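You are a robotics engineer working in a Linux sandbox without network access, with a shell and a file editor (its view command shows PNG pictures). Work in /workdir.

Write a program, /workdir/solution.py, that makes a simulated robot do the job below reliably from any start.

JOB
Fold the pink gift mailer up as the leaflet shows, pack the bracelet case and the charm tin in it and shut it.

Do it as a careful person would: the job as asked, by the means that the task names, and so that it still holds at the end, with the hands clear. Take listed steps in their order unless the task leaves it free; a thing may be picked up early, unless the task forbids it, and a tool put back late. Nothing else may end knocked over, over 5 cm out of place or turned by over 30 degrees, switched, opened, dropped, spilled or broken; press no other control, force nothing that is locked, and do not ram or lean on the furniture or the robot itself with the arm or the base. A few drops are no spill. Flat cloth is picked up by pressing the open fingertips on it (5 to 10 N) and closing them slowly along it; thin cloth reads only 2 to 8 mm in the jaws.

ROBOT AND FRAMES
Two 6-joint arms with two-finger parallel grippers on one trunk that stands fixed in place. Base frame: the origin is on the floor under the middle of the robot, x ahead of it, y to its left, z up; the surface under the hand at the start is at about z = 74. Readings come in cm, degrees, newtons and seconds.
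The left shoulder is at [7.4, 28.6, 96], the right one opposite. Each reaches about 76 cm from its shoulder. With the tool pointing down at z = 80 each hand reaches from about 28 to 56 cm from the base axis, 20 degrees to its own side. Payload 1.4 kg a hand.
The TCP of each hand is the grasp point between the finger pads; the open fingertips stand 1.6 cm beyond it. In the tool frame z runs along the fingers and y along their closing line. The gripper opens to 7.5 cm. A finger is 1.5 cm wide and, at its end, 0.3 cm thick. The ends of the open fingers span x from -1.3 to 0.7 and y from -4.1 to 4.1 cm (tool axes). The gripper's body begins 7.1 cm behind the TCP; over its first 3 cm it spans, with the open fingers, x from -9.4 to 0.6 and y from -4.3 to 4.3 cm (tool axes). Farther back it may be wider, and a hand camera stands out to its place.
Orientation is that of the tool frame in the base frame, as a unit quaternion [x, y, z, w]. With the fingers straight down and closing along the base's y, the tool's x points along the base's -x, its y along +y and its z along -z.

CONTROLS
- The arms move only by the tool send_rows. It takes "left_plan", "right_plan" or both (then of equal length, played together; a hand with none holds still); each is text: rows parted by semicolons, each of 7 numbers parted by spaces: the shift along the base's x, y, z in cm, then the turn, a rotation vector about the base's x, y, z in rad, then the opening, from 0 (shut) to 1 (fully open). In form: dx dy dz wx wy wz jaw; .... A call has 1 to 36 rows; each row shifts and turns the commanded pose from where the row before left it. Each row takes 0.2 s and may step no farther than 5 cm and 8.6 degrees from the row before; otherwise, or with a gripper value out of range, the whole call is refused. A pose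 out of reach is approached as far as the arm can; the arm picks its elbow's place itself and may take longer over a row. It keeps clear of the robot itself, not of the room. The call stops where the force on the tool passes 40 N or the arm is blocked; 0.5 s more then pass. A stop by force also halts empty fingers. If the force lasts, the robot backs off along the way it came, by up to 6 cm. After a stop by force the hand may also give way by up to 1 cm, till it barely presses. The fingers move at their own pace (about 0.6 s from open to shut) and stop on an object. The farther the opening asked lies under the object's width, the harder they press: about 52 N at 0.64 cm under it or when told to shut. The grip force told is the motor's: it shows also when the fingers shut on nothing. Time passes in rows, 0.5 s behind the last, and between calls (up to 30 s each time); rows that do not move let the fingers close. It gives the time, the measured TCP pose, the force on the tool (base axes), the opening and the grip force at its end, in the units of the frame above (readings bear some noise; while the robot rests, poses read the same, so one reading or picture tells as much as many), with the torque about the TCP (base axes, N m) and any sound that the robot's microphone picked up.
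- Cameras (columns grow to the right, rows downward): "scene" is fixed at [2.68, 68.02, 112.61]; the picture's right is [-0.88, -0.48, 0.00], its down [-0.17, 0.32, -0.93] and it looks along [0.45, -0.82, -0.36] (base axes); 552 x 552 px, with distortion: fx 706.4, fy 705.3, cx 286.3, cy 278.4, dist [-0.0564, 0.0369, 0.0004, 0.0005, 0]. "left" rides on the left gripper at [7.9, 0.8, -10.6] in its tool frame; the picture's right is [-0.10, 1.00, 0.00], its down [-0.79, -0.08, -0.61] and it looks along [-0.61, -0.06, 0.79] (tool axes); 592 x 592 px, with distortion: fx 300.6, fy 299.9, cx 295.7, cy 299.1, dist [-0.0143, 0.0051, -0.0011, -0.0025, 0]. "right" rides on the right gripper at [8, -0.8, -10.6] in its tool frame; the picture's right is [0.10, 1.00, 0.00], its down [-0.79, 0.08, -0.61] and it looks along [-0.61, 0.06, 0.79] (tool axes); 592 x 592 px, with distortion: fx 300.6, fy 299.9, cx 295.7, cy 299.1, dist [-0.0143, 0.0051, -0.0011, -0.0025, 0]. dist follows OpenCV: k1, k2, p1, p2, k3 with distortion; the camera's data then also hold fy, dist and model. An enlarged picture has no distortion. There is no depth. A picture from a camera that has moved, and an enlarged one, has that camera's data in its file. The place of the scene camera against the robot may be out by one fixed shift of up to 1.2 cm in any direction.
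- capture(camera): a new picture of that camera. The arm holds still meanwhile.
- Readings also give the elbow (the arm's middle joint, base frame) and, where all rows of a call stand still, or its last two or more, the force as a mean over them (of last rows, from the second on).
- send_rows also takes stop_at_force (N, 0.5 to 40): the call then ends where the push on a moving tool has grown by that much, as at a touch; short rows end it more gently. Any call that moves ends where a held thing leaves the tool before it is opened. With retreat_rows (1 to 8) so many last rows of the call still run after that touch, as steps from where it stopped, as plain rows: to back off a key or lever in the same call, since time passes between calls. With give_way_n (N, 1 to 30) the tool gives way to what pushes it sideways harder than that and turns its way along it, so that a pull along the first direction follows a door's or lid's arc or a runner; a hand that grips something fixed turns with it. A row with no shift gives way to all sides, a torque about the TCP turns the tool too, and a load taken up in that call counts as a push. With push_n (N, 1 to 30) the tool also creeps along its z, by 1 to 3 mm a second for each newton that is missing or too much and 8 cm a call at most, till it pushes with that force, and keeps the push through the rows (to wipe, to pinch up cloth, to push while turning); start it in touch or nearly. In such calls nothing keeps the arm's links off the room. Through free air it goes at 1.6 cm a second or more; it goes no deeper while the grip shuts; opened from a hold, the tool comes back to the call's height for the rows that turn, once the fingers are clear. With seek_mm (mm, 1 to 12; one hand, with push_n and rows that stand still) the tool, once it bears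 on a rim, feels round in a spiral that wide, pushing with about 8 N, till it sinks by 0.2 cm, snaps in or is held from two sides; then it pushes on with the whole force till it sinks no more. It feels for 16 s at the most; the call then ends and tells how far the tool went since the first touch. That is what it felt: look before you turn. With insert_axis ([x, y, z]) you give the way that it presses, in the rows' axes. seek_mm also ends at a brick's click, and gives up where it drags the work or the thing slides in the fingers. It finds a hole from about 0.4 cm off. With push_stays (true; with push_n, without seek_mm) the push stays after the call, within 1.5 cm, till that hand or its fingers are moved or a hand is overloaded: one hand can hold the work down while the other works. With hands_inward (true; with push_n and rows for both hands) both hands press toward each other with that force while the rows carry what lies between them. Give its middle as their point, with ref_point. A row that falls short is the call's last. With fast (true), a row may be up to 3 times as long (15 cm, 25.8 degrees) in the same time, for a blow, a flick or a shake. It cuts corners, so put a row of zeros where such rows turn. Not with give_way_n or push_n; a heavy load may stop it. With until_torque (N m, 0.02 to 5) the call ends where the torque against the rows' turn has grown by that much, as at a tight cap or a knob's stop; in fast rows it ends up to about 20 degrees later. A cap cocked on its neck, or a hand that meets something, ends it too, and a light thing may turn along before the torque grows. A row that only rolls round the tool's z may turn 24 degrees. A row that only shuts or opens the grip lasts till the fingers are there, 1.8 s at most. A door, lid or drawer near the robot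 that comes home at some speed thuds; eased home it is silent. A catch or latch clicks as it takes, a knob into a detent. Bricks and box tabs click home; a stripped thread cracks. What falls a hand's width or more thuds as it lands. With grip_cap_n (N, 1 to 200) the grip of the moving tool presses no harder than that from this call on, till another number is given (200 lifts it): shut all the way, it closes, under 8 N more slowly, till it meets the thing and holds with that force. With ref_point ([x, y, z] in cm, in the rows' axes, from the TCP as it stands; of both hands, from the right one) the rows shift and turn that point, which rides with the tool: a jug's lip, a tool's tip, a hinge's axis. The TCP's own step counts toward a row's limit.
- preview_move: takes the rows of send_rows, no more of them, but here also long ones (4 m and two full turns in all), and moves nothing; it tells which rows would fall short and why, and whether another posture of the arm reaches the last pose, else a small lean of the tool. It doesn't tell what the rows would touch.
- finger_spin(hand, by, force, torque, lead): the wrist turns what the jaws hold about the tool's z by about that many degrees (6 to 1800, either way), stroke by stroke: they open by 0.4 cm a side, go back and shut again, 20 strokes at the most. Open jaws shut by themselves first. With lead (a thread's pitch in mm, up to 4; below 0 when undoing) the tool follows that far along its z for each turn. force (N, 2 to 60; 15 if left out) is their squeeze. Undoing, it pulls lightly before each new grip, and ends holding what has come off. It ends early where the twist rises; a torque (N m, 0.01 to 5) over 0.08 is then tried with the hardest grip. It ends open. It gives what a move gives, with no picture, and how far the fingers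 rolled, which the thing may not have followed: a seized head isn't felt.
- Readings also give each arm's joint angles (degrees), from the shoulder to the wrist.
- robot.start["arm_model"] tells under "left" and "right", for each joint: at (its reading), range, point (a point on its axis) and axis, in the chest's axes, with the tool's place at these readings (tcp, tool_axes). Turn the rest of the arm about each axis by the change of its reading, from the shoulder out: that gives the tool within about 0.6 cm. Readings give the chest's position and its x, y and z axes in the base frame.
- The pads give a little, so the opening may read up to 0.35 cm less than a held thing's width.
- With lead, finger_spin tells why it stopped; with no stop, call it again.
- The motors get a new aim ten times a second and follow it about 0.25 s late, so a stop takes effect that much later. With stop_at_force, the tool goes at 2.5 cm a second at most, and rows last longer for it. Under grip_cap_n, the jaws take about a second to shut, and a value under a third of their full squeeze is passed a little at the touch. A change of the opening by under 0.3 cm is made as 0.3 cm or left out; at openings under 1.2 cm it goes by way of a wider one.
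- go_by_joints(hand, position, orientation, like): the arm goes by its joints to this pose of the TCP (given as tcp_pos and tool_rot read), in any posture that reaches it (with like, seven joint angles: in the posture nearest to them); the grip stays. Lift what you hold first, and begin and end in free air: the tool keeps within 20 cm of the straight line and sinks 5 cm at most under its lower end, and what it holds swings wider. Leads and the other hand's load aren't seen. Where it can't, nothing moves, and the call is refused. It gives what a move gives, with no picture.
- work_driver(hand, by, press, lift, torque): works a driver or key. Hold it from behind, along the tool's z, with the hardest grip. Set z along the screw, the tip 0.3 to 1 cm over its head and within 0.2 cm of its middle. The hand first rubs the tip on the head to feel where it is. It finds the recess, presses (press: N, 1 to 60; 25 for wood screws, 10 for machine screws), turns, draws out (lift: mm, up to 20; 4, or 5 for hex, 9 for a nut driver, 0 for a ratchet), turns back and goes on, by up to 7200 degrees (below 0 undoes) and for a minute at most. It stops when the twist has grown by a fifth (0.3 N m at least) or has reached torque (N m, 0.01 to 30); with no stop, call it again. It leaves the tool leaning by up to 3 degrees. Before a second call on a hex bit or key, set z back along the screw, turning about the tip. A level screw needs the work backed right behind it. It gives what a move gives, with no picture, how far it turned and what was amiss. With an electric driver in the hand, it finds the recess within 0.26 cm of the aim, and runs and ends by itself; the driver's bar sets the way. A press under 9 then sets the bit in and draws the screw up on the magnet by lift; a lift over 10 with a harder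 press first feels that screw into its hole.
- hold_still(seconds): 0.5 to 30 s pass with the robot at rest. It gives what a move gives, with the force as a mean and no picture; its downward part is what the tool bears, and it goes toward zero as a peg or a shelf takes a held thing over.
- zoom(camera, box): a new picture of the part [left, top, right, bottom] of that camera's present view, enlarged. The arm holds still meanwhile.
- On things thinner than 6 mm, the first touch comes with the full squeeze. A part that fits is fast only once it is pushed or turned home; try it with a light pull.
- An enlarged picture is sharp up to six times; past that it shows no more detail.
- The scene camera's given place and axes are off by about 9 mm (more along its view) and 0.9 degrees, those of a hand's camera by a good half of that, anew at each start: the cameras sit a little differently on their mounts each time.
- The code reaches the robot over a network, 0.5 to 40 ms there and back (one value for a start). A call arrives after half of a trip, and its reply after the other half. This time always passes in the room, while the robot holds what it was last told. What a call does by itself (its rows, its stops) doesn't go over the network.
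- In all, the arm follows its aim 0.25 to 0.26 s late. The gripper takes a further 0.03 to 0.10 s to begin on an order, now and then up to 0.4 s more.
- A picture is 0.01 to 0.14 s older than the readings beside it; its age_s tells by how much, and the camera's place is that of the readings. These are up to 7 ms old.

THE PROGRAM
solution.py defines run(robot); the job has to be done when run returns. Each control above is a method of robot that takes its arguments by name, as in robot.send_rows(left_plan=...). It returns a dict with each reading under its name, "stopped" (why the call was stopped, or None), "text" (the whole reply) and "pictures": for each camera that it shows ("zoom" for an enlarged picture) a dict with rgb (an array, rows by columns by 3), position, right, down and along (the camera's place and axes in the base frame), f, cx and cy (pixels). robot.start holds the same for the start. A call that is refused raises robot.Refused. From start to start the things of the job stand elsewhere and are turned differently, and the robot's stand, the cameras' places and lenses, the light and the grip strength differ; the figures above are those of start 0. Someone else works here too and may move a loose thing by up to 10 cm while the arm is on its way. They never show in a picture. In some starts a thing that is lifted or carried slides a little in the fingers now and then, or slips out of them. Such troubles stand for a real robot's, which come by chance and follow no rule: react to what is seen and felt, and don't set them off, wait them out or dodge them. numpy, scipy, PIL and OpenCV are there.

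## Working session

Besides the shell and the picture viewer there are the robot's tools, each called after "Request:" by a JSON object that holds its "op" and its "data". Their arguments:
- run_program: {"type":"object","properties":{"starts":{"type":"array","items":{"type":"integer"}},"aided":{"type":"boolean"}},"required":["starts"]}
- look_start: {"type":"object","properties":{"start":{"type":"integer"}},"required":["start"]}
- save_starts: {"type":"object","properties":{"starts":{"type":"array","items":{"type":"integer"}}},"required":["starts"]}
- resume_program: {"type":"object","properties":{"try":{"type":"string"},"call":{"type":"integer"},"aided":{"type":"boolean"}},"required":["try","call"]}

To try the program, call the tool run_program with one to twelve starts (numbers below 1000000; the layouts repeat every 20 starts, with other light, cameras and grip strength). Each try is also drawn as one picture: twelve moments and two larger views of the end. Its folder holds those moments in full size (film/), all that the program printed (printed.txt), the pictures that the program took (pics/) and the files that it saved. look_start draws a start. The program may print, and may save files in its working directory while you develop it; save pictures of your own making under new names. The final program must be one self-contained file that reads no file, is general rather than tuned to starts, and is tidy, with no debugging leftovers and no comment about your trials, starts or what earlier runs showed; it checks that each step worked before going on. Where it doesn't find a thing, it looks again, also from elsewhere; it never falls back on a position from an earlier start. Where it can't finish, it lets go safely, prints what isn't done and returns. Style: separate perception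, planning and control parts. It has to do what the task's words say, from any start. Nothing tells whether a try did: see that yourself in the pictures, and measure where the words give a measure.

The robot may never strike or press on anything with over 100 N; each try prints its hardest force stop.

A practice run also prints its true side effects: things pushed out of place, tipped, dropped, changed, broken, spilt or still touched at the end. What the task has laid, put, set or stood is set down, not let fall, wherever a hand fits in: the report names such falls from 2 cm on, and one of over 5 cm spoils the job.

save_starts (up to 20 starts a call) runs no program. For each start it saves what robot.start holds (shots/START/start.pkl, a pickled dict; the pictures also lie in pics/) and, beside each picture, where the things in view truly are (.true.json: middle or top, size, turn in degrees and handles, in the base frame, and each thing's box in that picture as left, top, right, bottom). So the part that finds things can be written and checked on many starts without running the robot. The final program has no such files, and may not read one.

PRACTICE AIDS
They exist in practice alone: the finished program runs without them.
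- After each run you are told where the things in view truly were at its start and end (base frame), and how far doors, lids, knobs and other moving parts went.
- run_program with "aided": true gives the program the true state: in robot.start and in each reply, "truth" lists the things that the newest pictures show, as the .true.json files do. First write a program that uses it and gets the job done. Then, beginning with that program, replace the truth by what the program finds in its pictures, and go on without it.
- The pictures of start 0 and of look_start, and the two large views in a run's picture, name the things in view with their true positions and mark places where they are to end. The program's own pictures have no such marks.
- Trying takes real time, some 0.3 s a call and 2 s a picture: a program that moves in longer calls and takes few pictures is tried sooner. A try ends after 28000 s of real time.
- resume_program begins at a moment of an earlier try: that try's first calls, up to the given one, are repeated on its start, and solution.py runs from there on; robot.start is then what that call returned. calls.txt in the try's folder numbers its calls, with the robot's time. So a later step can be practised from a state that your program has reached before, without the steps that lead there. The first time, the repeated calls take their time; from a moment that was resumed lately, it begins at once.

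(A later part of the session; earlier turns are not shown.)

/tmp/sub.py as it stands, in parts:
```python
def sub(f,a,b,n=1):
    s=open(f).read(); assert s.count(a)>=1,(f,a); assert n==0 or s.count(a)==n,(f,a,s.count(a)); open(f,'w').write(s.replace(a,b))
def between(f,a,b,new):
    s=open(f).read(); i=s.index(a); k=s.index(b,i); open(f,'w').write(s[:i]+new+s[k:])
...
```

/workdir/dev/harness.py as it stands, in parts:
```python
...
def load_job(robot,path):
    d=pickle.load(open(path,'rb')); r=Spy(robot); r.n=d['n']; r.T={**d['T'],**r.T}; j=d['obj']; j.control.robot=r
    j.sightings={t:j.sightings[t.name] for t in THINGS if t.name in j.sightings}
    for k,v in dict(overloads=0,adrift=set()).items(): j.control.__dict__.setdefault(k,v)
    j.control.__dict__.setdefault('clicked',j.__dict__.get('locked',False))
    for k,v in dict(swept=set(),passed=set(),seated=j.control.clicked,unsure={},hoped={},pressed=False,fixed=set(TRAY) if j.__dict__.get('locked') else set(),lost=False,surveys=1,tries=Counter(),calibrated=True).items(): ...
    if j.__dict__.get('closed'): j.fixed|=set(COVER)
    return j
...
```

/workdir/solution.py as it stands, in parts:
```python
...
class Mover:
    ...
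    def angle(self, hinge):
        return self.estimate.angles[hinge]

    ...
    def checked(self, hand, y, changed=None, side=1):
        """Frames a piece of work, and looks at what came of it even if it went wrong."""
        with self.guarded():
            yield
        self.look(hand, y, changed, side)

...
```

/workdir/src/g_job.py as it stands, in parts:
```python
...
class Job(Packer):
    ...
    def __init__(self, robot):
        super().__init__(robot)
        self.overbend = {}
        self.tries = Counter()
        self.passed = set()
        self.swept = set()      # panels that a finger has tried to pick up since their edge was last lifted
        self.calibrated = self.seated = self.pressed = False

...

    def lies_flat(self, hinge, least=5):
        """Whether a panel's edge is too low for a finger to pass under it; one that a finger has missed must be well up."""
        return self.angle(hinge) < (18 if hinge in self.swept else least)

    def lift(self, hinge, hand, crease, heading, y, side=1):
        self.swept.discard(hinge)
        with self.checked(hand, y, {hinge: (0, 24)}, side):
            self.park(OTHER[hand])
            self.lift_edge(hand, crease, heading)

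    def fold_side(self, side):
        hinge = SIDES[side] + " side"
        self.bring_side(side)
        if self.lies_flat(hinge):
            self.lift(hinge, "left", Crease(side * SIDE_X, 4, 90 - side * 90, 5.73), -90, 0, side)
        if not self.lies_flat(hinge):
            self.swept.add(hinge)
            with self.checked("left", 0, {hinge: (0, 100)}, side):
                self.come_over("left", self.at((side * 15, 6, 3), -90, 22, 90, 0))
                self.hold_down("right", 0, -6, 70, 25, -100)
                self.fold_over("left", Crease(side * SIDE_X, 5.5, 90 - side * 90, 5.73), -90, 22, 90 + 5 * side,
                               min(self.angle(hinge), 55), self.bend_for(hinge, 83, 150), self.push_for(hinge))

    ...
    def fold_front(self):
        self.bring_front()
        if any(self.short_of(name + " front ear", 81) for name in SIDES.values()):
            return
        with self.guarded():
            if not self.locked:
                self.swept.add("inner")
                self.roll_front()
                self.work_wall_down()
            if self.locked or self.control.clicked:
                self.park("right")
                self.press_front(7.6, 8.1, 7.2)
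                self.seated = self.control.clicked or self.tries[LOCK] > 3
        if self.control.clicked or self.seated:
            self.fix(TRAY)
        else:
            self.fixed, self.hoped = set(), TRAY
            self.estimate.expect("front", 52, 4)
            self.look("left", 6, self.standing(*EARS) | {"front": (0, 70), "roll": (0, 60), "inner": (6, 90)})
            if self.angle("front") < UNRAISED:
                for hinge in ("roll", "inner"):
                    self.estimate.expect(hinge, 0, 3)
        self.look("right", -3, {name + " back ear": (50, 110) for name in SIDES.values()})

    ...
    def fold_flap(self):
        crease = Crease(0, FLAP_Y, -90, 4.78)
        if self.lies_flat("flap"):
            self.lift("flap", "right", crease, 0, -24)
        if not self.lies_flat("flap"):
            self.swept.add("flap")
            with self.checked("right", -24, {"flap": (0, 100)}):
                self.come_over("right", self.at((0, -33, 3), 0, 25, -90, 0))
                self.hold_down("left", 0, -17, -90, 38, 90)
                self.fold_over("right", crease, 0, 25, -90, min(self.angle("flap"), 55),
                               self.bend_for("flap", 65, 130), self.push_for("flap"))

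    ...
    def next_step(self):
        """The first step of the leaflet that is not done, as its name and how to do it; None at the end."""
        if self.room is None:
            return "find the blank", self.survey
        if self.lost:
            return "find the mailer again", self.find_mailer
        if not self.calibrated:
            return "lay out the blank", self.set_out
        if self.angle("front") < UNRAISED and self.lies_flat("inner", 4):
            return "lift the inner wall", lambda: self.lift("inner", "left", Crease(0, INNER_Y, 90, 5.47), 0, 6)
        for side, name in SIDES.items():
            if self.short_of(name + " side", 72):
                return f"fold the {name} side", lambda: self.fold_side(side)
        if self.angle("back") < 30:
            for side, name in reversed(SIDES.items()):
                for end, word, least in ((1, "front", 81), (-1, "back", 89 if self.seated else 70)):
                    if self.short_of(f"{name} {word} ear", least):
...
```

```bash
cd /workdir/dev; python3 - <<'E'
from sub import *
sub(J,"""        self.swept = set()      # panels that a finger has tried to pick up since their edge was last lifted
""","""        self.lifts = Counter()      # of each panel's edge, since a finger last tried to pick it up
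""")
between(J,"    def lies_flat(","        with self.checked(hand, y, {hinge",'''    def lies_flat(self, hinge):
        """Whether a panel's edge is too low for a finger to pick up; one that a finger has missed must be well up."""
        return self.lifts[hinge] < 3 and self.angle(hinge) < (5 if self.lifts[hinge] else 18)

    def lift(self, hinge, hand, crease, heading, y, side=1):
        self.lifts[hinge] += 1
''')
s=open(J).read()
s=s.replace('self.swept.add(hinge)','self.lifts[hinge] = 0').replace('self.swept.add("flap")','self.lifts["flap"] = 0').replace('self.swept.add("inner")','self.lifts["inner"] = 0').replace('self.lies_flat("inner", 4)','self.lies_flat("inner")')
open(J,'w').write(s)
E
sed -i 's/dict(swept=set(),/dict(lifts=Counter(),/' harness.py; cd ..; cat src/*.py > solution.py; grep -n "swept" src/g_job.py; sed -n '/def lies_flat/,/def fold_ear/p;/def fold_front/,/def fill/p;/def next_step/,/def work/p' src/g_job.py
```

```text
    def lies_flat(self, hinge):
        """Whether a panel's edge is too low for a finger to pick up; one that a finger has missed must be well up."""
        return self.lifts[hinge] < 3 and self.angle(hinge) < (5 if self.lifts[hinge] else 18)

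    def lift(self, hinge, hand, crease, heading, y, side=1):
        self.lifts[hinge] += 1
        with self.checked(hand, y, {hinge: (0, 24)}, side):
            self.park(OTHER[hand])
            self.lift_edge(hand, crease, heading)

    def fold_side(self, side):
        hinge = SIDES[side] + " side"
        self.bring_side(side)
        if self.lies_flat(hinge):
            self.lift(hinge, "left", Crease(side * SIDE_X, 4, 90 - side * 90, 5.73), -90, 0, side)
        if not self.lies_flat(hinge):
            self.lifts[hinge] = 0
            with self.checked("left", 0, {hinge: (0, 100)}, side):
                self.come_over("left", self.at((side * 15, 6, 3), -90, 22, 90, 0))
                self.hold_down("right", 0, -6, 70, 25, -100)
                self.fold_over("left", Crease(side * SIDE_X, 5.5, 90 - side * 90, 5.73), -90, 22, 90 + 5 * side,
                               min(self.angle(hinge), 55), self.bend_for(hinge, 83, 150), self.push_for(hinge))

    def fold_ear(self, side, end):
    def fold_front(self):
        self.bring_front()
        if any(self.short_of(name + " front ear", 81) for name in SIDES.values()):
            return
        with self.guarded():
            if not self.locked:
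                self.lifts["inner"] = 0
                self.roll_front()
                self.work_wall_down()
            if self.locked or self.control.clicked:
                self.park("right")
                self.press_front(7.6, 8.1, 7.2)
                self.seated = self.control.clicked or self.tries[LOCK] > 3
        if self.control.clicked or self.seated:
            self.fix(TRAY)
        else:
            self.fixed, self.hoped = set(), TRAY
            self.estimate.expect("front", 52, 4)
            self.look("left", 6, self.standing(*EARS) | {"front": (0, 70), "roll": (0, 60), "inner": (6, 90)})
            if self.angle("front") < UNRAISED:
                for hinge in ("roll", "inner"):
                    self.estimate.expect(hinge, 0, 3)
        self.look("right", -3, {name + " back ear": (50, 110) for name in SIDES.values()})

    def fold_wing(self, side):
        hinge = SIDES[side] + " wing"
        self.bring_wing(side)
        if self.lies_flat(hinge):
            self.lift(hinge, "right", Crease(side * WING_X, -22, 90 - side * 90, 4.9), 90, -18, side)
        if not self.lies_flat(hinge):
            self.lifts[hinge] = 0
            with self.checked("right", -18, {hinge: (0, 102)}, side):
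                self.come_over("right", self.at((side * 14, -23.5, 3), 90, 36, -90, 0))
                self.hold_down("left", 0, -17, -90, 38, 90)
                self.fold_over("right", Crease(side * WING_X, -23.5, 90 - side * 90, 4.9), 90, 36, -90,
                               min(self.angle(hinge), 55), self.bend_for(hinge, 93, 165), self.push_for(hinge))

    def fold_flap(self):
        crease = Crease(0, FLAP_Y, -90, 4.78)
        if self.lies_flat("flap"):
            self.lift("flap", "right", crease, 0, -24)
        if not self.lies_flat("flap"):
            self.lifts["flap"] = 0
            with self.checked("right", -24, {"flap": (0, 100)}):
                self.come_over("right", self.at((0, -33, 3), 0, 25, -90, 0))
                self.hold_down("left", 0, -17, -90, 38, 90)
                self.fold_over("right", crease, 0, 25, -90, min(self.angle("flap"), 55),
                               self.bend_for("flap", 65, 130), self.push_for("flap"))

    def fill(self, thing):
    def next_step(self):
        """The first step of the leaflet that is not done, as its name and how to do it; None at the end."""
        if self.room is None:
            return "find the blank", self.survey
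        if self.lost:
            return "find the mailer again", self.find_mailer
        if not self.calibrated:
            return "lay out the blank", self.set_out
        if self.angle("front") < UNRAISED and self.lies_flat("inner"):
            return "lift the inner wall", lambda: self.lift("inner", "left", Crease(0, INNER_Y, 90, 5.47), 0, 6)
        for side, name in SIDES.items():
            if self.short_of(name + " side", 72):
                return f"fold the {name} side", lambda: self.fold_side(side)
        if self.angle("back") < 30:
            for side, name in reversed(SIDES.items()):
                for end, word, least in ((1, "front", 81), (-1, "back", 89 if self.seated else 70)):
                    if self.short_of(f"{name} {word} ear", least):
                        return f"fold the {name} {word} ear", lambda: self.fold_ear(side, end)
            if not self.seated:
                return LOCK, self.fold_front
            for side, name in SIDES.items():
                if self.short_of(name + " wing", 88):
                    return f"fold the {name} wing", lambda: self.fold_wing(side)
            if self.short_of("flap", 54):
                return "fold the flap", self.fold_flap
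            for thing in THINGS:
                if not self.packed(thing):
                    return f"pack the {thing.name}", lambda: self.fill(thing)
        if self.angle("back") + self.angle("lid") < 150:
            return "shut the lid", self.shut
        return None if self.closed and self.pressed else ("press the lid home", self.press_shut)

    def work(self):
```

```bash
cd /workdir; ls; cat src/*.py | diff - solution.py && echo same; wc -l solution.py; python3 -c "import ast;ast.parse(open('solution.py').read())"; python3 -m pyflakes solution.py 2>&1 | head
```

```text
dev
pics
runs
shots
solution.py
src
start0
same
2282 solution.py
python3.13: No module named pyflakes
```

```bash
cd /workdir; diff dev/solution_run102.py solution.py
```

```text
1584a1585,1586
>         if control.opening("left") < 1.5 * CARD:
>             raise Trouble("the front wall is not between the fingers")
2015a2018
> UNRAISED = 10       # a front wall that lies lower has not been picked up at all
2027a2031
>         self.lifts = Counter()      # of each panel's edge, since a finger last tried to pick it up
2092,2095c2096,2104
<     def lift_inner(self):
<         with self.checked("left", 6, {"inner": (0, 24)}):
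<             self.park("right")
<             self.lift_edge("left", Crease(0, INNER_Y, 90, 5.47), 0)
---
>     def lies_flat(self, hinge):
>         """Whether a panel's edge is too low for a finger to pick up; one that a finger has missed must be well up."""
>         return self.lifts[hinge] < 3 and self.angle(hinge) < (5 if self.lifts[hinge] else 18)
> 
>     def lift(self, hinge, hand, crease, heading, y, side=1):
>         self.lifts[hinge] += 1
>         with self.checked(hand, y, {hinge: (0, 24)}, side):
>             self.park(OTHER[hand])
>             self.lift_edge(hand, crease, heading)
2100,2104c2109,2112
<         if self.angle(hinge) < 5:
<             with self.checked("left", 0, {hinge: (0, 24)}, side):
<                 self.park("right")
<                 self.lift_edge("left", Crease(side * SIDE_X, 4, 90 - side * 90, 5.73), -90)
<         if self.angle(hinge) >= 5:
---
>         if self.lies_flat(hinge):
>             self.lift(hinge, "left", Crease(side * SIDE_X, 4, 90 - side * 90, 5.73), -90, 0, side)
>         if not self.lies_flat(hinge):
>             self.lifts[hinge] = 0
2133a2142
>                 self.lifts["inner"] = 0
2145a2155,2157
>             if self.angle("front") < UNRAISED:
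>                 for hinge in ("roll", "inner"):
>                     self.estimate.expect(hinge, 0, 3)
2151,2155c2163,2166
<         if self.angle(hinge) < 5:
<             with self.checked("right", -18, {hinge: (0, 24)}, side):
<                 self.park("left")
<                 self.lift_edge("right", Crease(side * WING_X, -22, 90 - side * 90, 4.9), 90)
<         if self.angle(hinge) >= 5:
---
>         if self.lies_flat(hinge):
>             self.lift(hinge, "right", Crease(side * WING_X, -22, 90 - side * 90, 4.9), 90, -18, side)
>         if not self.lies_flat(hinge):
>             self.lifts[hinge] = 0
2164,2168c2175,2178
<         if self.angle("flap") < 5:
<             with self.checked("right", -24, {"flap": (0, 24)}):
<                 self.park("left")
<                 self.lift_edge("right", crease, 0)
<         if self.angle("flap") >= 5:
---
>         if self.lies_flat("flap"):
>             self.lift("flap", "right", crease, 0, -24)
>         if not self.lies_flat("flap"):
>             self.lifts["flap"] = 0
2227,2228c2237,2238
<         if not self.locked and self.angle("inner") < 4:
<             return "lift the inner wall", self.lift_inner
---
>         if self.angle("front") < UNRAISED and self.lies_flat("inner"):
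>             return "lift the inner wall", lambda: self.lift("inner", "left", Crease(0, INNER_Y, 90, 5.47), 0, 6)
```

Request:
{"op": "run_program", "data": {"starts": [510,511,512,513,514,515,516,517,518,519]}}

```text
start 510: the program ran to its end; ended at 1586 s after 926 calls; force stops 0; side effects: none; picture: runs/109_start510/film.png
truly, at the start (base frame, cm): pink gift mailer middle [32.3, 10.9, 74.1], turned 173.0 degrees; bracelet case middle [34.4, -29.5, 74.9], turned -153.0 degrees; pink gift mailer inside top [32.2, 10.7, 74.3], turned 173.0 degrees; charm tin middle [32.4, 39.2, 74.8], turned 90.0 degrees; pink gift mailer wall top middle [33.8, 24.5, 74.1], turned to -0.0 degrees (shut 90.0, open 0.0); pink gift mailer front wall middle [33.5, 21.3, 74.1], turned to -0.0 degrees (shut 90.0, open 0.0); pink gift mailer inner wall middle [34.2, 27.6, 74.1], turned to -0.0 degrees (shut 90.0, open 0.0); pink gift mailer lid middle [29.9, -9.5, 74.1], turned to 0.0 degrees (shut 90.0, open 0.0); pink gift mailer back wall middle [31.1, 0.4, 74.1], turned to -0.0 degrees (shut 90.0, open 0.0); pink gift mailer right lid wing middle [19.6, -8.7, 74.1], turned to 0.0 degrees (shut 90.0, open 0.0); pink gift mailer right front ear middle [22.0, 22.4, 74.1], turned to -0.0 degrees (shut 90.0, open 0.0); pink gift mailer right back ear middle [19.7, 2.0, 74.1], turned to 0.0 degrees (shut 90.0, open 0.0); pink gift mailer lid flap middle [28.8, -19.0, 74.1], turned to 0.0 degrees (shut 90.0, open 0.0); pink gift mailer left lid wing middle [40.2, -11.0, 74.1], turned to 0.0 degrees (shut 90.0, open 0.0); pink gift mailer left front ear middle [44.9, 19.7, 74.1], turned to -0.0 degrees (shut 90.0, open 0.0); pink gift mailer left back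 ear middle [42.5, -0.6, 74.1], turned to 0.0 degrees (shut 90.0, open 0.0)
truly, at the end (base frame, cm): pink gift mailer middle [40.8, 5.2, 74.1], turned -180.0 degrees; pink gift mailer inside top [40.8, 5.1, 74.3], turned -180.0 degrees; pink gift mailer wall top middle [40.8, 12.6, 79.8], turned to 91.7 degrees (shut 90.0, open 0.0); pink gift mailer front wall middle [40.8, 12.9, 77.0], turned to 89.5 degrees (shut 90.0, open 0.0); pink gift mailer inner wall middle [40.8, 12.2, 77.0], turned to 88.4 degrees (shut 90.0, open 0.0); pink gift mailer lid flap middle [40.8, 11.8, 77.2], turned to 86.0 degrees (shut 90.0, open 0.0); folding leaflet middle [60.1, 39.0, 87.3], turned 90.0 degrees; pink gift mailer right side middle [32.1, 5.2, 77.0], turned to 89.4 degrees (shut 90.0, open 0.0); pink gift mailer right lid wing middle [32.7, 4.8, 77.6], turned to 93.2 degrees (shut 90.0, open 0.0); pink gift mailer lid middle [40.8, 4.5, 79.7], turned to 93.0 degrees (shut 90.0, open 0.0); pink gift mailer right back ear middle [35.1, -2.1, 77.0], turned to 89.5 degrees (shut 90.0, open 0.0); pink gift mailer left lid wing middle [48.8, 4.8, 77.6], turned to 94.3 degrees (shut 90.0, open 0.0); pink gift mailer left side middle [49.5, 5.2, 77.0], turned to 89.4 degrees (shut 90.0, open 0.0); pink gift mailer back wall middle [40.8, -2.5, 77.0], turned to 87.8 degrees (shut 90.0, open 0.0); pink gift mailer left back ear middle [46.6, -2.1, 77.0], turned to 89.5 degrees (shut 90.0, open 0.0)
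truly, parts that move: pink gift mailer wall top turns from 90 (shut) to 0 (open) degrees: -0 at the start, -0 to 92 on the way, 91.7 at the end; pink gift mailer front wall turns from 90 (shut) to 0 (open) degrees: -0 at the start, -0.2 to 90.5 on the way, 89.5 at the end; pink gift mailer inner wall turns from 90 (shut) to 0 (open) degrees: -0 at the start, -0.8 to 120.7 on the way, 88.4 at the end; pink gift mailer lid turns from 90 (shut) to 0 (open) degrees: 0 at the start, -0.5 to 93 on the way, 93 at the end; pink gift mailer back wall turns from 90 (shut) to 0 (open) degrees: -0 at the start, -1.3 to 90.5 on the way, 87.8 at the end; pink gift mailer right lid wing turns from 90 (shut) to 0 (open) degrees: 0 at the start, 0 to 157.1 on the way, 93.2 at the end; pink gift mailer right front ear turns from 90 (shut) to 0 (open) degrees: -0 at the start, -8.8 to 160.6 on the way, 89.6 at the end; pink gift mailer right back ear turns from 90 (shut) to 0 (open) degrees: 0 at the start, -8.8 to 166.5 on the way, 89.5 at the end
The mailer is folded, packed and shut.

start 511: the program ran to its end; ended at 1711 s after 971 calls; force stops 0; side effects: none; picture: runs/109_start511/film.png
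truly, at the start (base frame, cm): pink gift mailer middle [32.3, -1.7, 74.1], turned 168.0 degrees; bracelet case middle [36.0, -46.5, 74.9], turned 1.0 degrees; pink gift mailer inside top [32.3, -1.9, 74.3], turned 168.0 degrees; charm tin middle [25.7, 30.0, 74.8], turned -16.0 degrees; pink gift mailer right front ear middle [23.1, 10.7, 74.1], turned to -0.0 degrees (shut 90.0, open 0.0); pink gift mailer right side middle [21.0, 0.6, 74.1], turned to -0.0 degrees (shut 90.0, open 0.0); pink gift mailer back wall middle [30.2, -12.0, 74.1], turned to -0.0 degrees (shut 90.0, open 0.0); pink gift mailer front wall middle [34.4, 8.6, 74.1], turned to -0.0 degrees (shut 90.0, open 0.0); pink gift mailer wall top middle [35.1, 11.7, 74.1], turned to -0.0 degrees (shut 90.0, open 0.0); pink gift mailer lid middle [28.1, -21.8, 74.1], turned to 0.0 degrees (shut 90.0, open 0.0); pink gift mailer inner wall middle [35.7, 14.8, 74.1], turned to -0.0 degrees (shut 90.0, open 0.0); pink gift mailer left back ear middle [41.5, -14.1, 74.1], turned to 0.0 degrees (shut 90.0, open 0.0); pink gift mailer left lid wing middle [38.2, -24.3, 74.1], turned to 0.0 degrees (shut 90.0, open 0.0); pink gift mailer right back ear middle [19.0, -9.4, 74.1], turned to 0.0 degrees (shut 90.0, open 0.0); pink gift mailer right lid wing middle [17.9, -20.0, 74.1], turned to 0.0 degrees (shut 90.0, open 0.0); pink gift mailer lid flap middle [26.2, -31.2, 74.1], turned to 0.0 degrees (shut 90.0, open 0.0)
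truly, at the end (base frame, cm): pink gift mailer middle [39.2, 6.3, 74.1], turned -180.0 degrees; pink gift mailer inside top [39.2, 6.1, 74.3], turned -180.0 degrees; pink gift mailer wall top middle [39.2, 13.6, 79.9], turned to 89.8 degrees (shut 90.0, open 0.0); pink gift mailer right front ear middle [33.4, 13.6, 77.0], turned to 89.6 degrees (shut 90.0, open 0.0); pink gift mailer front wall middle [39.2, 14.0, 77.0], turned to 89.5 degrees (shut 90.0, open 0.0); pink gift mailer inner wall middle [39.2, 13.2, 77.0], turned to 89.5 degrees (shut 90.0, open 0.0); pink gift mailer lid flap middle [39.2, 12.8, 77.3], turned to 87.2 degrees (shut 90.0, open 0.0); pink gift mailer left front ear middle [44.9, 13.6, 77.0], turned to 89.6 degrees (shut 90.0, open 0.0); mailer leaflet middle [60.9, -24.1, 87.3], turned -100.0 degrees; pink gift mailer right side middle [30.5, 6.3, 77.0], turned to 89.4 degrees (shut 90.0, open 0.0); pink gift mailer right lid wing middle [31.3, 5.9, 77.6], turned to 97.5 degrees (shut 90.0, open 0.0); folding leaflet middle [60.5, 23.9, 87.3], turned 91.0 degrees; pink gift mailer lid middle [39.2, 5.6, 79.8], turned to 92.7 degrees (shut 90.0, open 0.0); pink gift mailer left lid wing middle [47.2, 5.9, 77.6], turned to 94.8 degrees (shut 90.0, open 0.0); pink gift mailer left side middle [47.9, 6.3, 77.0], turned to 89.4 degrees (shut 90.0, open 0.0); pink gift mailer right back ear middle [33.5, -1.1, 77.0], turned to 89.5 degrees (shut 90.0, open 0.0)
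truly, parts that move: pink gift mailer right front ear turns from 90 (shut) to 0 (open) degrees: -0 at the start, -12.4 to 159.9 on the way, 89.6 at the end; pink gift mailer right side turns from 90 (shut) to 0 (open) degrees: -0 at the start, -0 to 140.7 on the way, 89.4 at the end; pink gift mailer back wall turns from 90 (shut) to 0 (open) degrees: -0 at the start, -2.2 to 90.5 on the way, 87.8 at the end; pink gift mailer front wall turns from 90 (shut) to 0 (open) degrees: -0 at the start, -0.2 to 90.9 on the way, 89.5 at the end; pink gift mailer wall top turns from 90 (shut) to 0 (open) degrees: -0 at the start, -0 to 90.9 on the way, 89.8 at the end; pink gift mailer lid turns from 90 (shut) to 0 (open) degrees: 0 at the start, -0.8 to 92.7 on the way, 92.7 at the end; pink gift mailer inner wall turns from 90 (shut) to 0 (open) degrees: -0 at the start, -0.6 to 121.3 on the way, 89.5 at the end; pink gift mailer left back ear turns from 90 (shut) to 0 (open) degrees: 0 at the start, -9.1 to 168.9 on the way, 92.2 at the end
The mailer is folded, packed and shut.

start 512: the program ran to its end; ended at 1466 s after 804 calls; force stops 0; side effects: none; picture: runs/109_start512/film.png
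truly, at the start (base frame, cm): pink gift mailer middle [45.3, 4.5, 74.1], turned 160.0 degrees; bracelet case middle [61.5, -47.0, 74.9], turned 59.0 degrees; pink gift mailer inside top [45.2, 4.3, 74.3], turned 160.0 degrees; charm tin middle [42.8, 44.7, 74.8], turned 98.0 degrees; pink gift mailer lid flap middle [35.2, -23.8, 74.1], turned to 0.0 degrees (shut 90.0, open 0.0); pink gift mailer lid middle [38.4, -14.8, 74.1], turned to -0.0 degrees (shut 90.0, open 0.0); pink gift mailer right lid wing middle [28.5, -11.7, 74.1], turned to 0.0 degrees (shut 90.0, open 0.0); pink gift mailer left lid wing middle [48.1, -18.6, 74.1], turned to 0.0 degrees (shut 90.0, open 0.0); pink gift mailer right front ear middle [37.9, 18.0, 74.1], turned to -0.0 degrees (shut 90.0, open 0.0); pink gift mailer inner wall middle [50.9, 20.4, 74.1], turned to -0.0 degrees (shut 90.0, open 0.0)
truly, at the end (base frame, cm): pink gift mailer middle [42.9, 7.5, 74.1], turned 180.0 degrees; pink gift mailer inside top [42.9, 7.3, 74.3], turned 180.0 degrees; pink gift mailer wall top middle [42.9, 14.9, 79.8], turned to 90.9 degrees (shut 90.0, open 0.0); pink gift mailer front wall middle [42.9, 15.2, 77.0], turned to 89.5 degrees (shut 90.0, open 0.0); pink gift mailer inner wall middle [42.9, 14.5, 77.0], turned to 88.4 degrees (shut 90.0, open 0.0); pink gift mailer lid flap middle [42.9, 14.0, 77.3], turned to 87.0 degrees (shut 90.0, open 0.0); pink gift mailer left front ear middle [48.7, 14.9, 77.0], turned to 89.6 degrees (shut 90.0, open 0.0); pink gift mailer right side middle [34.2, 7.5, 77.0], turned to 89.4 degrees (shut 90.0, open 0.0); pink gift mailer right lid wing middle [34.9, 7.1, 77.6], turned to 94.8 degrees (shut 90.0, open 0.0); pink gift mailer lid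 middle [42.9, 6.8, 79.8], turned to 92.8 degrees (shut 90.0, open 0.0); pink gift mailer left lid wing middle [50.9, 7.1, 77.6], turned to 95.6 degrees (shut 90.0, open 0.0); pink gift mailer left side middle [51.6, 7.5, 77.0], turned to 89.4 degrees (shut 90.0, open 0.0); pink gift mailer right back ear middle [37.2, 0.2, 77.0], turned to 89.6 degrees (shut 90.0, open 0.0); pink gift mailer back wall middle [42.9, -0.2, 77.0], turned to 87.9 degrees (shut 90.0, open 0.0); pink gift mailer left back ear middle [48.7, 0.2, 77.0], turned to 90.8 degrees (shut 90.0, open 0.0)
truly, parts that move: pink gift mailer lid flap turns from 90 (shut) to 0 (open) degrees: 0 at the start, 0 to 123.1 on the way, 87 at the end; pink gift mailer lid turns from 90 (shut) to 0 (open) degrees: -0 at the start, -0.5 to 92.8 on the way, 92.8 at the end; pink gift mailer right lid wing turns from 90 (shut) to 0 (open) degrees: 0 at the start, -0.1 to 159.8 on the way, 94.8 at the end; pink gift mailer left lid wing turns from 90 (shut) to 0 (open) degrees: 0 at the start, 0 to 160.7 on the way, 95.6 at the end; pink gift mailer right front ear turns from 90 (shut) to 0 (open) degrees: -0 at the start, -5.1 to 165.9 on the way, 89.6 at the end; pink gift mailer inner wall turns from 90 (shut) to 0 (open) degrees: -0 at the start, -0 to 122.8 on the way, 88.4 at the end; pink gift mailer wall top turns from 90 (shut) to 0 (open) degrees: -0 at the start, -0 to 92.1 on the way, 90.9 at the end; pink gift mailer right side turns from 90 (shut) to 0 (open) degrees: -0 at the start, -0.6 to 137.2 on the way, 89.4 at the end
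The mailer is folded, packed and shut.

start 513: the program ran to its end; ended at 1733 s after 1005 calls; force stops 0; side effects: none; picture: runs/109_start513/film.png
truly, at the start (base frame, cm): pink gift mailer middle [36.3, -1.9, 74.1], turned -170.0 degrees; bracelet case middle [45.0, -59.0, 74.9], turned -133.0 degrees; pink gift mailer inside top [36.3, -2.1, 74.3], turned -170.0 degrees; charm tin middle [22.8, 24.7, 74.8], turned 17.0 degrees; folding leaflet middle [60.1, 24.0, 87.3], turned 90.0 degrees; pink gift mailer inner wall middle [33.3, 14.7, 74.1], turned to -0.0 degrees (shut 90.0, open 0.0); pink gift mailer right lid wing middle [29.8, -24.3, 74.1], turned to 0.0 degrees (shut 90.0, open 0.0); pink gift mailer lid flap middle [41.7, -31.5, 74.1], turned to 0.0 degrees (shut 90.0, open 0.0); pink gift mailer wall top middle [33.9, 11.6, 74.1], turned to -0.0 degrees (shut 90.0, open 0.0); pink gift mailer left front ear middle [45.8, 10.3, 74.1], turned to -0.0 degrees (shut 90.0, open 0.0); pink gift mailer front wall middle [34.4, 8.5, 74.1], turned to -0.0 degrees (shut 90.0, open 0.0); pink gift mailer lid middle [40.0, -22.1, 74.1], turned to 0.0 degrees (shut 90.0, open 0.0)
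truly, at the end (base frame, cm): pink gift mailer middle [38.2, 6.2, 74.1], turned 179.0 degrees; pink gift mailer inside top [38.1, 6.0, 74.3], turned 179.0 degrees; pink gift mailer wall top middle [38.2, 13.5, 79.9], turned to 89.5 degrees (shut 90.0, open 0.0); pink gift mailer right front ear middle [32.5, 13.6, 77.0], turned to 89.6 degrees (shut 90.0, open 0.0); pink gift mailer front wall middle [38.2, 13.8, 77.0], turned to 89.5 degrees (shut 90.0, open 0.0); pink gift mailer inner wall middle [38.2, 13.1, 77.0], turned to 89.8 degrees (shut 90.0, open 0.0); pink gift mailer lid flap middle [38.2, 12.7, 77.2], turned to 86.8 degrees (shut 90.0, open 0.0); pink gift mailer left front ear middle [44.0, 13.5, 77.0], turned to 89.6 degrees (shut 90.0, open 0.0); pink gift mailer right side middle [29.5, 6.2, 77.0], turned to 89.4 degrees (shut 90.0, open 0.0); folding leaflet middle [60.1, 24.0, 87.3], turned 90.0 degrees; pink gift mailer right lid wing middle [30.2, 5.8, 77.6], turned to 95.6 degrees (shut 90.0, open 0.0); pink gift mailer lid middle [38.1, 5.5, 79.7], turned to 93.0 degrees (shut 90.0, open 0.0); mailer leaflet middle [64.9, -21.5, 87.3], turned -86.0 degrees; pink gift mailer left lid wing middle [46.2, 5.7, 77.6], turned to 94.6 degrees (shut 90.0, open 0.0); pink gift mailer left side middle [46.8, 6.1, 77.0], turned to 89.4 degrees (shut 90.0, open 0.0); pink gift mailer right back ear middle [32.3, -1.1, 77.0], turned to 89.5 degrees (shut 90.0, open 0.0)
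truly, parts that move: pink gift mailer inner wall turns from 90 (shut) to 0 (open) degrees: -0 at the start, -0.4 to 120.4 on the way, 89.8 at the end; pink gift mailer right lid wing turns from 90 (shut) to 0 (open) degrees: 0 at the start, 0 to 162.4 on the way, 95.6 at the end; pink gift mailer lid flap turns from 90 (shut) to 0 (open) degrees: 0 at the start, 0 to 122.8 on the way, 86.8 at the end; pink gift mailer wall top turns from 90 (shut) to 0 (open) degrees: -0 at the start, -0 to 90.7 on the way, 89.5 at the end; pink gift mailer left front ear turns from 90 (shut) to 0 (open) degrees: -0 at the start, -10 to 146.7 on the way, 89.6 at the end; pink gift mailer front wall turns from 90 (shut) to 0 (open) degrees: -0 at the start, -0.2 to 90.5 on the way, 89.5 at the end; pink gift mailer lid turns from 90 (shut) to 0 (open) degrees: 0 at the start, -0.7 to 93 on the way, 93 at the end; pink gift mailer right back ear turns from 90 (shut) to 0 (open) degrees: 0 at the start, -14.9 to 165.6 on the way, 89.5 at the end
The mailer is folded, packed and shut.

start 514: the program ran to its end; ended at 1724 s after 1032 calls; force stops 1, the hardest at 40 N; side effects: none; picture: runs/109_start514/film.png
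truly, at the start (base frame, cm): pink gift mailer middle [38.2, 3.9, 74.1], turned 177.0 degrees; bracelet case middle [41.8, -40.7, 74.9], turned 24.0 degrees; pink gift mailer inside top [38.2, 3.7, 74.3], turned 177.0 degrees; charm tin middle [38.3, 33.7, 74.8], turned -66.0 degrees; pink gift mailer wall top middle [38.8, 17.6, 74.1], turned to -0.0 degrees (shut 90.0, open 0.0); pink gift mailer front wall middle [38.7, 14.4, 74.1], turned to -0.0 degrees (shut 90.0, open 0.0); pink gift mailer inner wall middle [38.9, 20.7, 74.1], turned to -0.0 degrees (shut 90.0, open 0.0); pink gift mailer right front ear middle [27.2, 14.6, 74.1], turned to -0.0 degrees (shut 90.0, open 0.0); pink gift mailer left front ear middle [50.1, 13.6, 74.1], turned to -0.0 degrees (shut 90.0, open 0.0); pink gift mailer right side middle [26.7, 4.4, 74.1], turned to -0.0 degrees (shut 90.0, open 0.0); pink gift mailer left side middle [49.7, 3.3, 74.1], turned to -0.0 degrees (shut 90.0, open 0.0); pink gift mailer back wall middle [37.7, -6.7, 74.1], turned to -0.0 degrees (shut 90.0, open 0.0); pink gift mailer right back ear middle [26.2, -5.9, 74.1], turned to 0.0 degrees (shut 90.0, open 0.0); pink gift mailer lid flap middle [36.8, -26.2, 74.1], turned to 0.0 degrees (shut 90.0, open 0.0); pink gift mailer left back ear middle [49.2, -6.9, 74.1], turned to 0.0 degrees (shut 90.0, open 0.0); folding leaflet middle [65.1, 39.0, 87.3], turned 90.0 degrees
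truly, at the end (base frame, cm): pink gift mailer middle [39.1, 6.1, 74.1], turned 180.0 degrees; pink gift mailer inside top [39.1, 5.9, 74.3], turned 180.0 degrees; pink gift mailer wall top middle [39.1, 13.4, 79.8], turned to 90.7 degrees (shut 90.0, open 0.0); pink gift mailer right front ear middle [33.4, 13.4, 77.0], turned to 89.6 degrees (shut 90.0, open 0.0); pink gift mailer front wall middle [39.1, 13.8, 77.0], turned to 89.5 degrees (shut 90.0, open 0.0); pink gift mailer inner wall middle [39.1, 13.0, 77.0], turned to 88.6 degrees (shut 90.0, open 0.0); pink gift mailer lid flap middle [39.1, 12.6, 77.3], turned to 86.9 degrees (shut 90.0, open 0.0); pink gift mailer left front ear middle [44.8, 13.4, 77.0], turned to 89.6 degrees (shut 90.0, open 0.0); pink gift mailer right side middle [30.4, 6.1, 77.0], turned to 89.4 degrees (shut 90.0, open 0.0); pink gift mailer right lid wing middle [31.1, 5.7, 77.6], turned to 96.8 degrees (shut 90.0, open 0.0); pink gift mailer lid middle [39.1, 5.4, 79.7], turned to 92.9 degrees (shut 90.0, open 0.0); folding leaflet middle [65.1, 39.0, 87.3], turned 90.0 degrees; pink gift mailer left lid wing middle [47.1, 5.6, 77.6], turned to 93.7 degrees (shut 90.0, open 0.0); pink gift mailer left side middle [47.7, 6.0, 77.0], turned to 89.4 degrees (shut 90.0, open 0.0); pink gift mailer right back ear middle [33.3, -1.2, 77.0], turned to 89.5 degrees (shut 90.0, open 0.0); pink gift mailer back wall middle [39.0, -1.7, 77.0], turned to 87.9 degrees (shut 90.0, open 0.0)
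truly, parts that move: pink gift mailer wall top turns from 90 (shut) to 0 (open) degrees: -0 at the start, -0 to 91.9 on the way, 90.7 at the end; pink gift mailer front wall turns from 90 (shut) to 0 (open) degrees: -0 at the start, -0.2 to 90.5 on the way, 89.5 at the end; pink gift mailer inner wall turns from 90 (shut) to 0 (open) degrees: -0 at the start, -0.9 to 120.5 on the way, 88.6 at the end; pink gift mailer right front ear turns from 90 (shut) to 0 (open) degrees: -0 at the start, -8.5 to 160 on the way, 89.6 at the end; pink gift mailer left front ear turns from 90 (shut) to 0 (open) degrees: -0 at the start, -9 to 152.4 on the way, 89.6 at the end; pink gift mailer right side turns from 90 (shut) to 0 (open) degrees: -0 at the start, -0 to 138.9 on the way, 89.4 at the end; pink gift mailer left side turns from 90 (shut) to 0 (open) degrees: -0 at the start, -0 to 139.1 on the way, 89.4 at the end; pink gift mailer back wall turns from 90 (shut) to 0 (open) degrees: -0 at the start, -1.4 to 90.4 on the way, 87.9 at the end
Backing off: a move was cut short: stopped in row 5 (right hand): the force on the tool passed its limit at 40 N (the readings are from after the stop); the commanded pose is now the measured one.
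The mailer is folded, packed and shut.

start 515: the program ran to its end; ended at 1524 s after 885 calls; force stops 0; side effects: none; picture: runs/109_start515/film.png
truly, at the start (base frame, cm): pink gift mailer middle [42.7, 2.5, 74.1], turned 169.0 degrees; bracelet case middle [48.2, -43.5, 74.9], turned -16.0 degrees; pink gift mailer inside top [42.7, 2.4, 74.3], turned 169.0 degrees; charm tin middle [41.7, 36.6, 74.8], turned -91.0 degrees; pink gift mailer right front ear middle [33.4, 14.8, 74.1], turned to -0.0 degrees (shut 90.0, open 0.0); pink gift mailer right side middle [31.4, 4.8, 74.1], turned to -0.0 degrees (shut 90.0, open 0.0); pink gift mailer front wall middle [44.8, 12.9, 74.1], turned to -0.0 degrees (shut 90.0, open 0.0); pink gift mailer wall top middle [45.4, 16.0, 74.1], turned to -0.0 degrees (shut 90.0, open 0.0); pink gift mailer inner wall middle [46.0, 19.1, 74.1], turned to -0.0 degrees (shut 90.0, open 0.0); pink gift mailer right back ear middle [29.4, -5.3, 74.1], turned to 0.0 degrees (shut 90.0, open 0.0); pink gift mailer back wall middle [40.7, -7.8, 74.1], turned to -0.0 degrees (shut 90.0, open 0.0); pink gift mailer left front ear middle [56.0, 10.4, 74.1], turned to -0.0 degrees (shut 90.0, open 0.0); pink gift mailer left side middle [54.0, 0.3, 74.1], turned to -0.0 degrees (shut 90.0, open 0.0); pink gift mailer lid flap middle [36.9, -26.9, 74.1], turned to 0.0 degrees (shut 90.0, open 0.0); pink gift mailer right lid wing middle [28.5, -15.9, 74.1], turned to 0.0 degrees (shut 90.0, open 0.0); pink gift mailer left back ear middle [52.0, -9.8, 74.1], turned to 0.0 degrees (shut 90.0, open 0.0)
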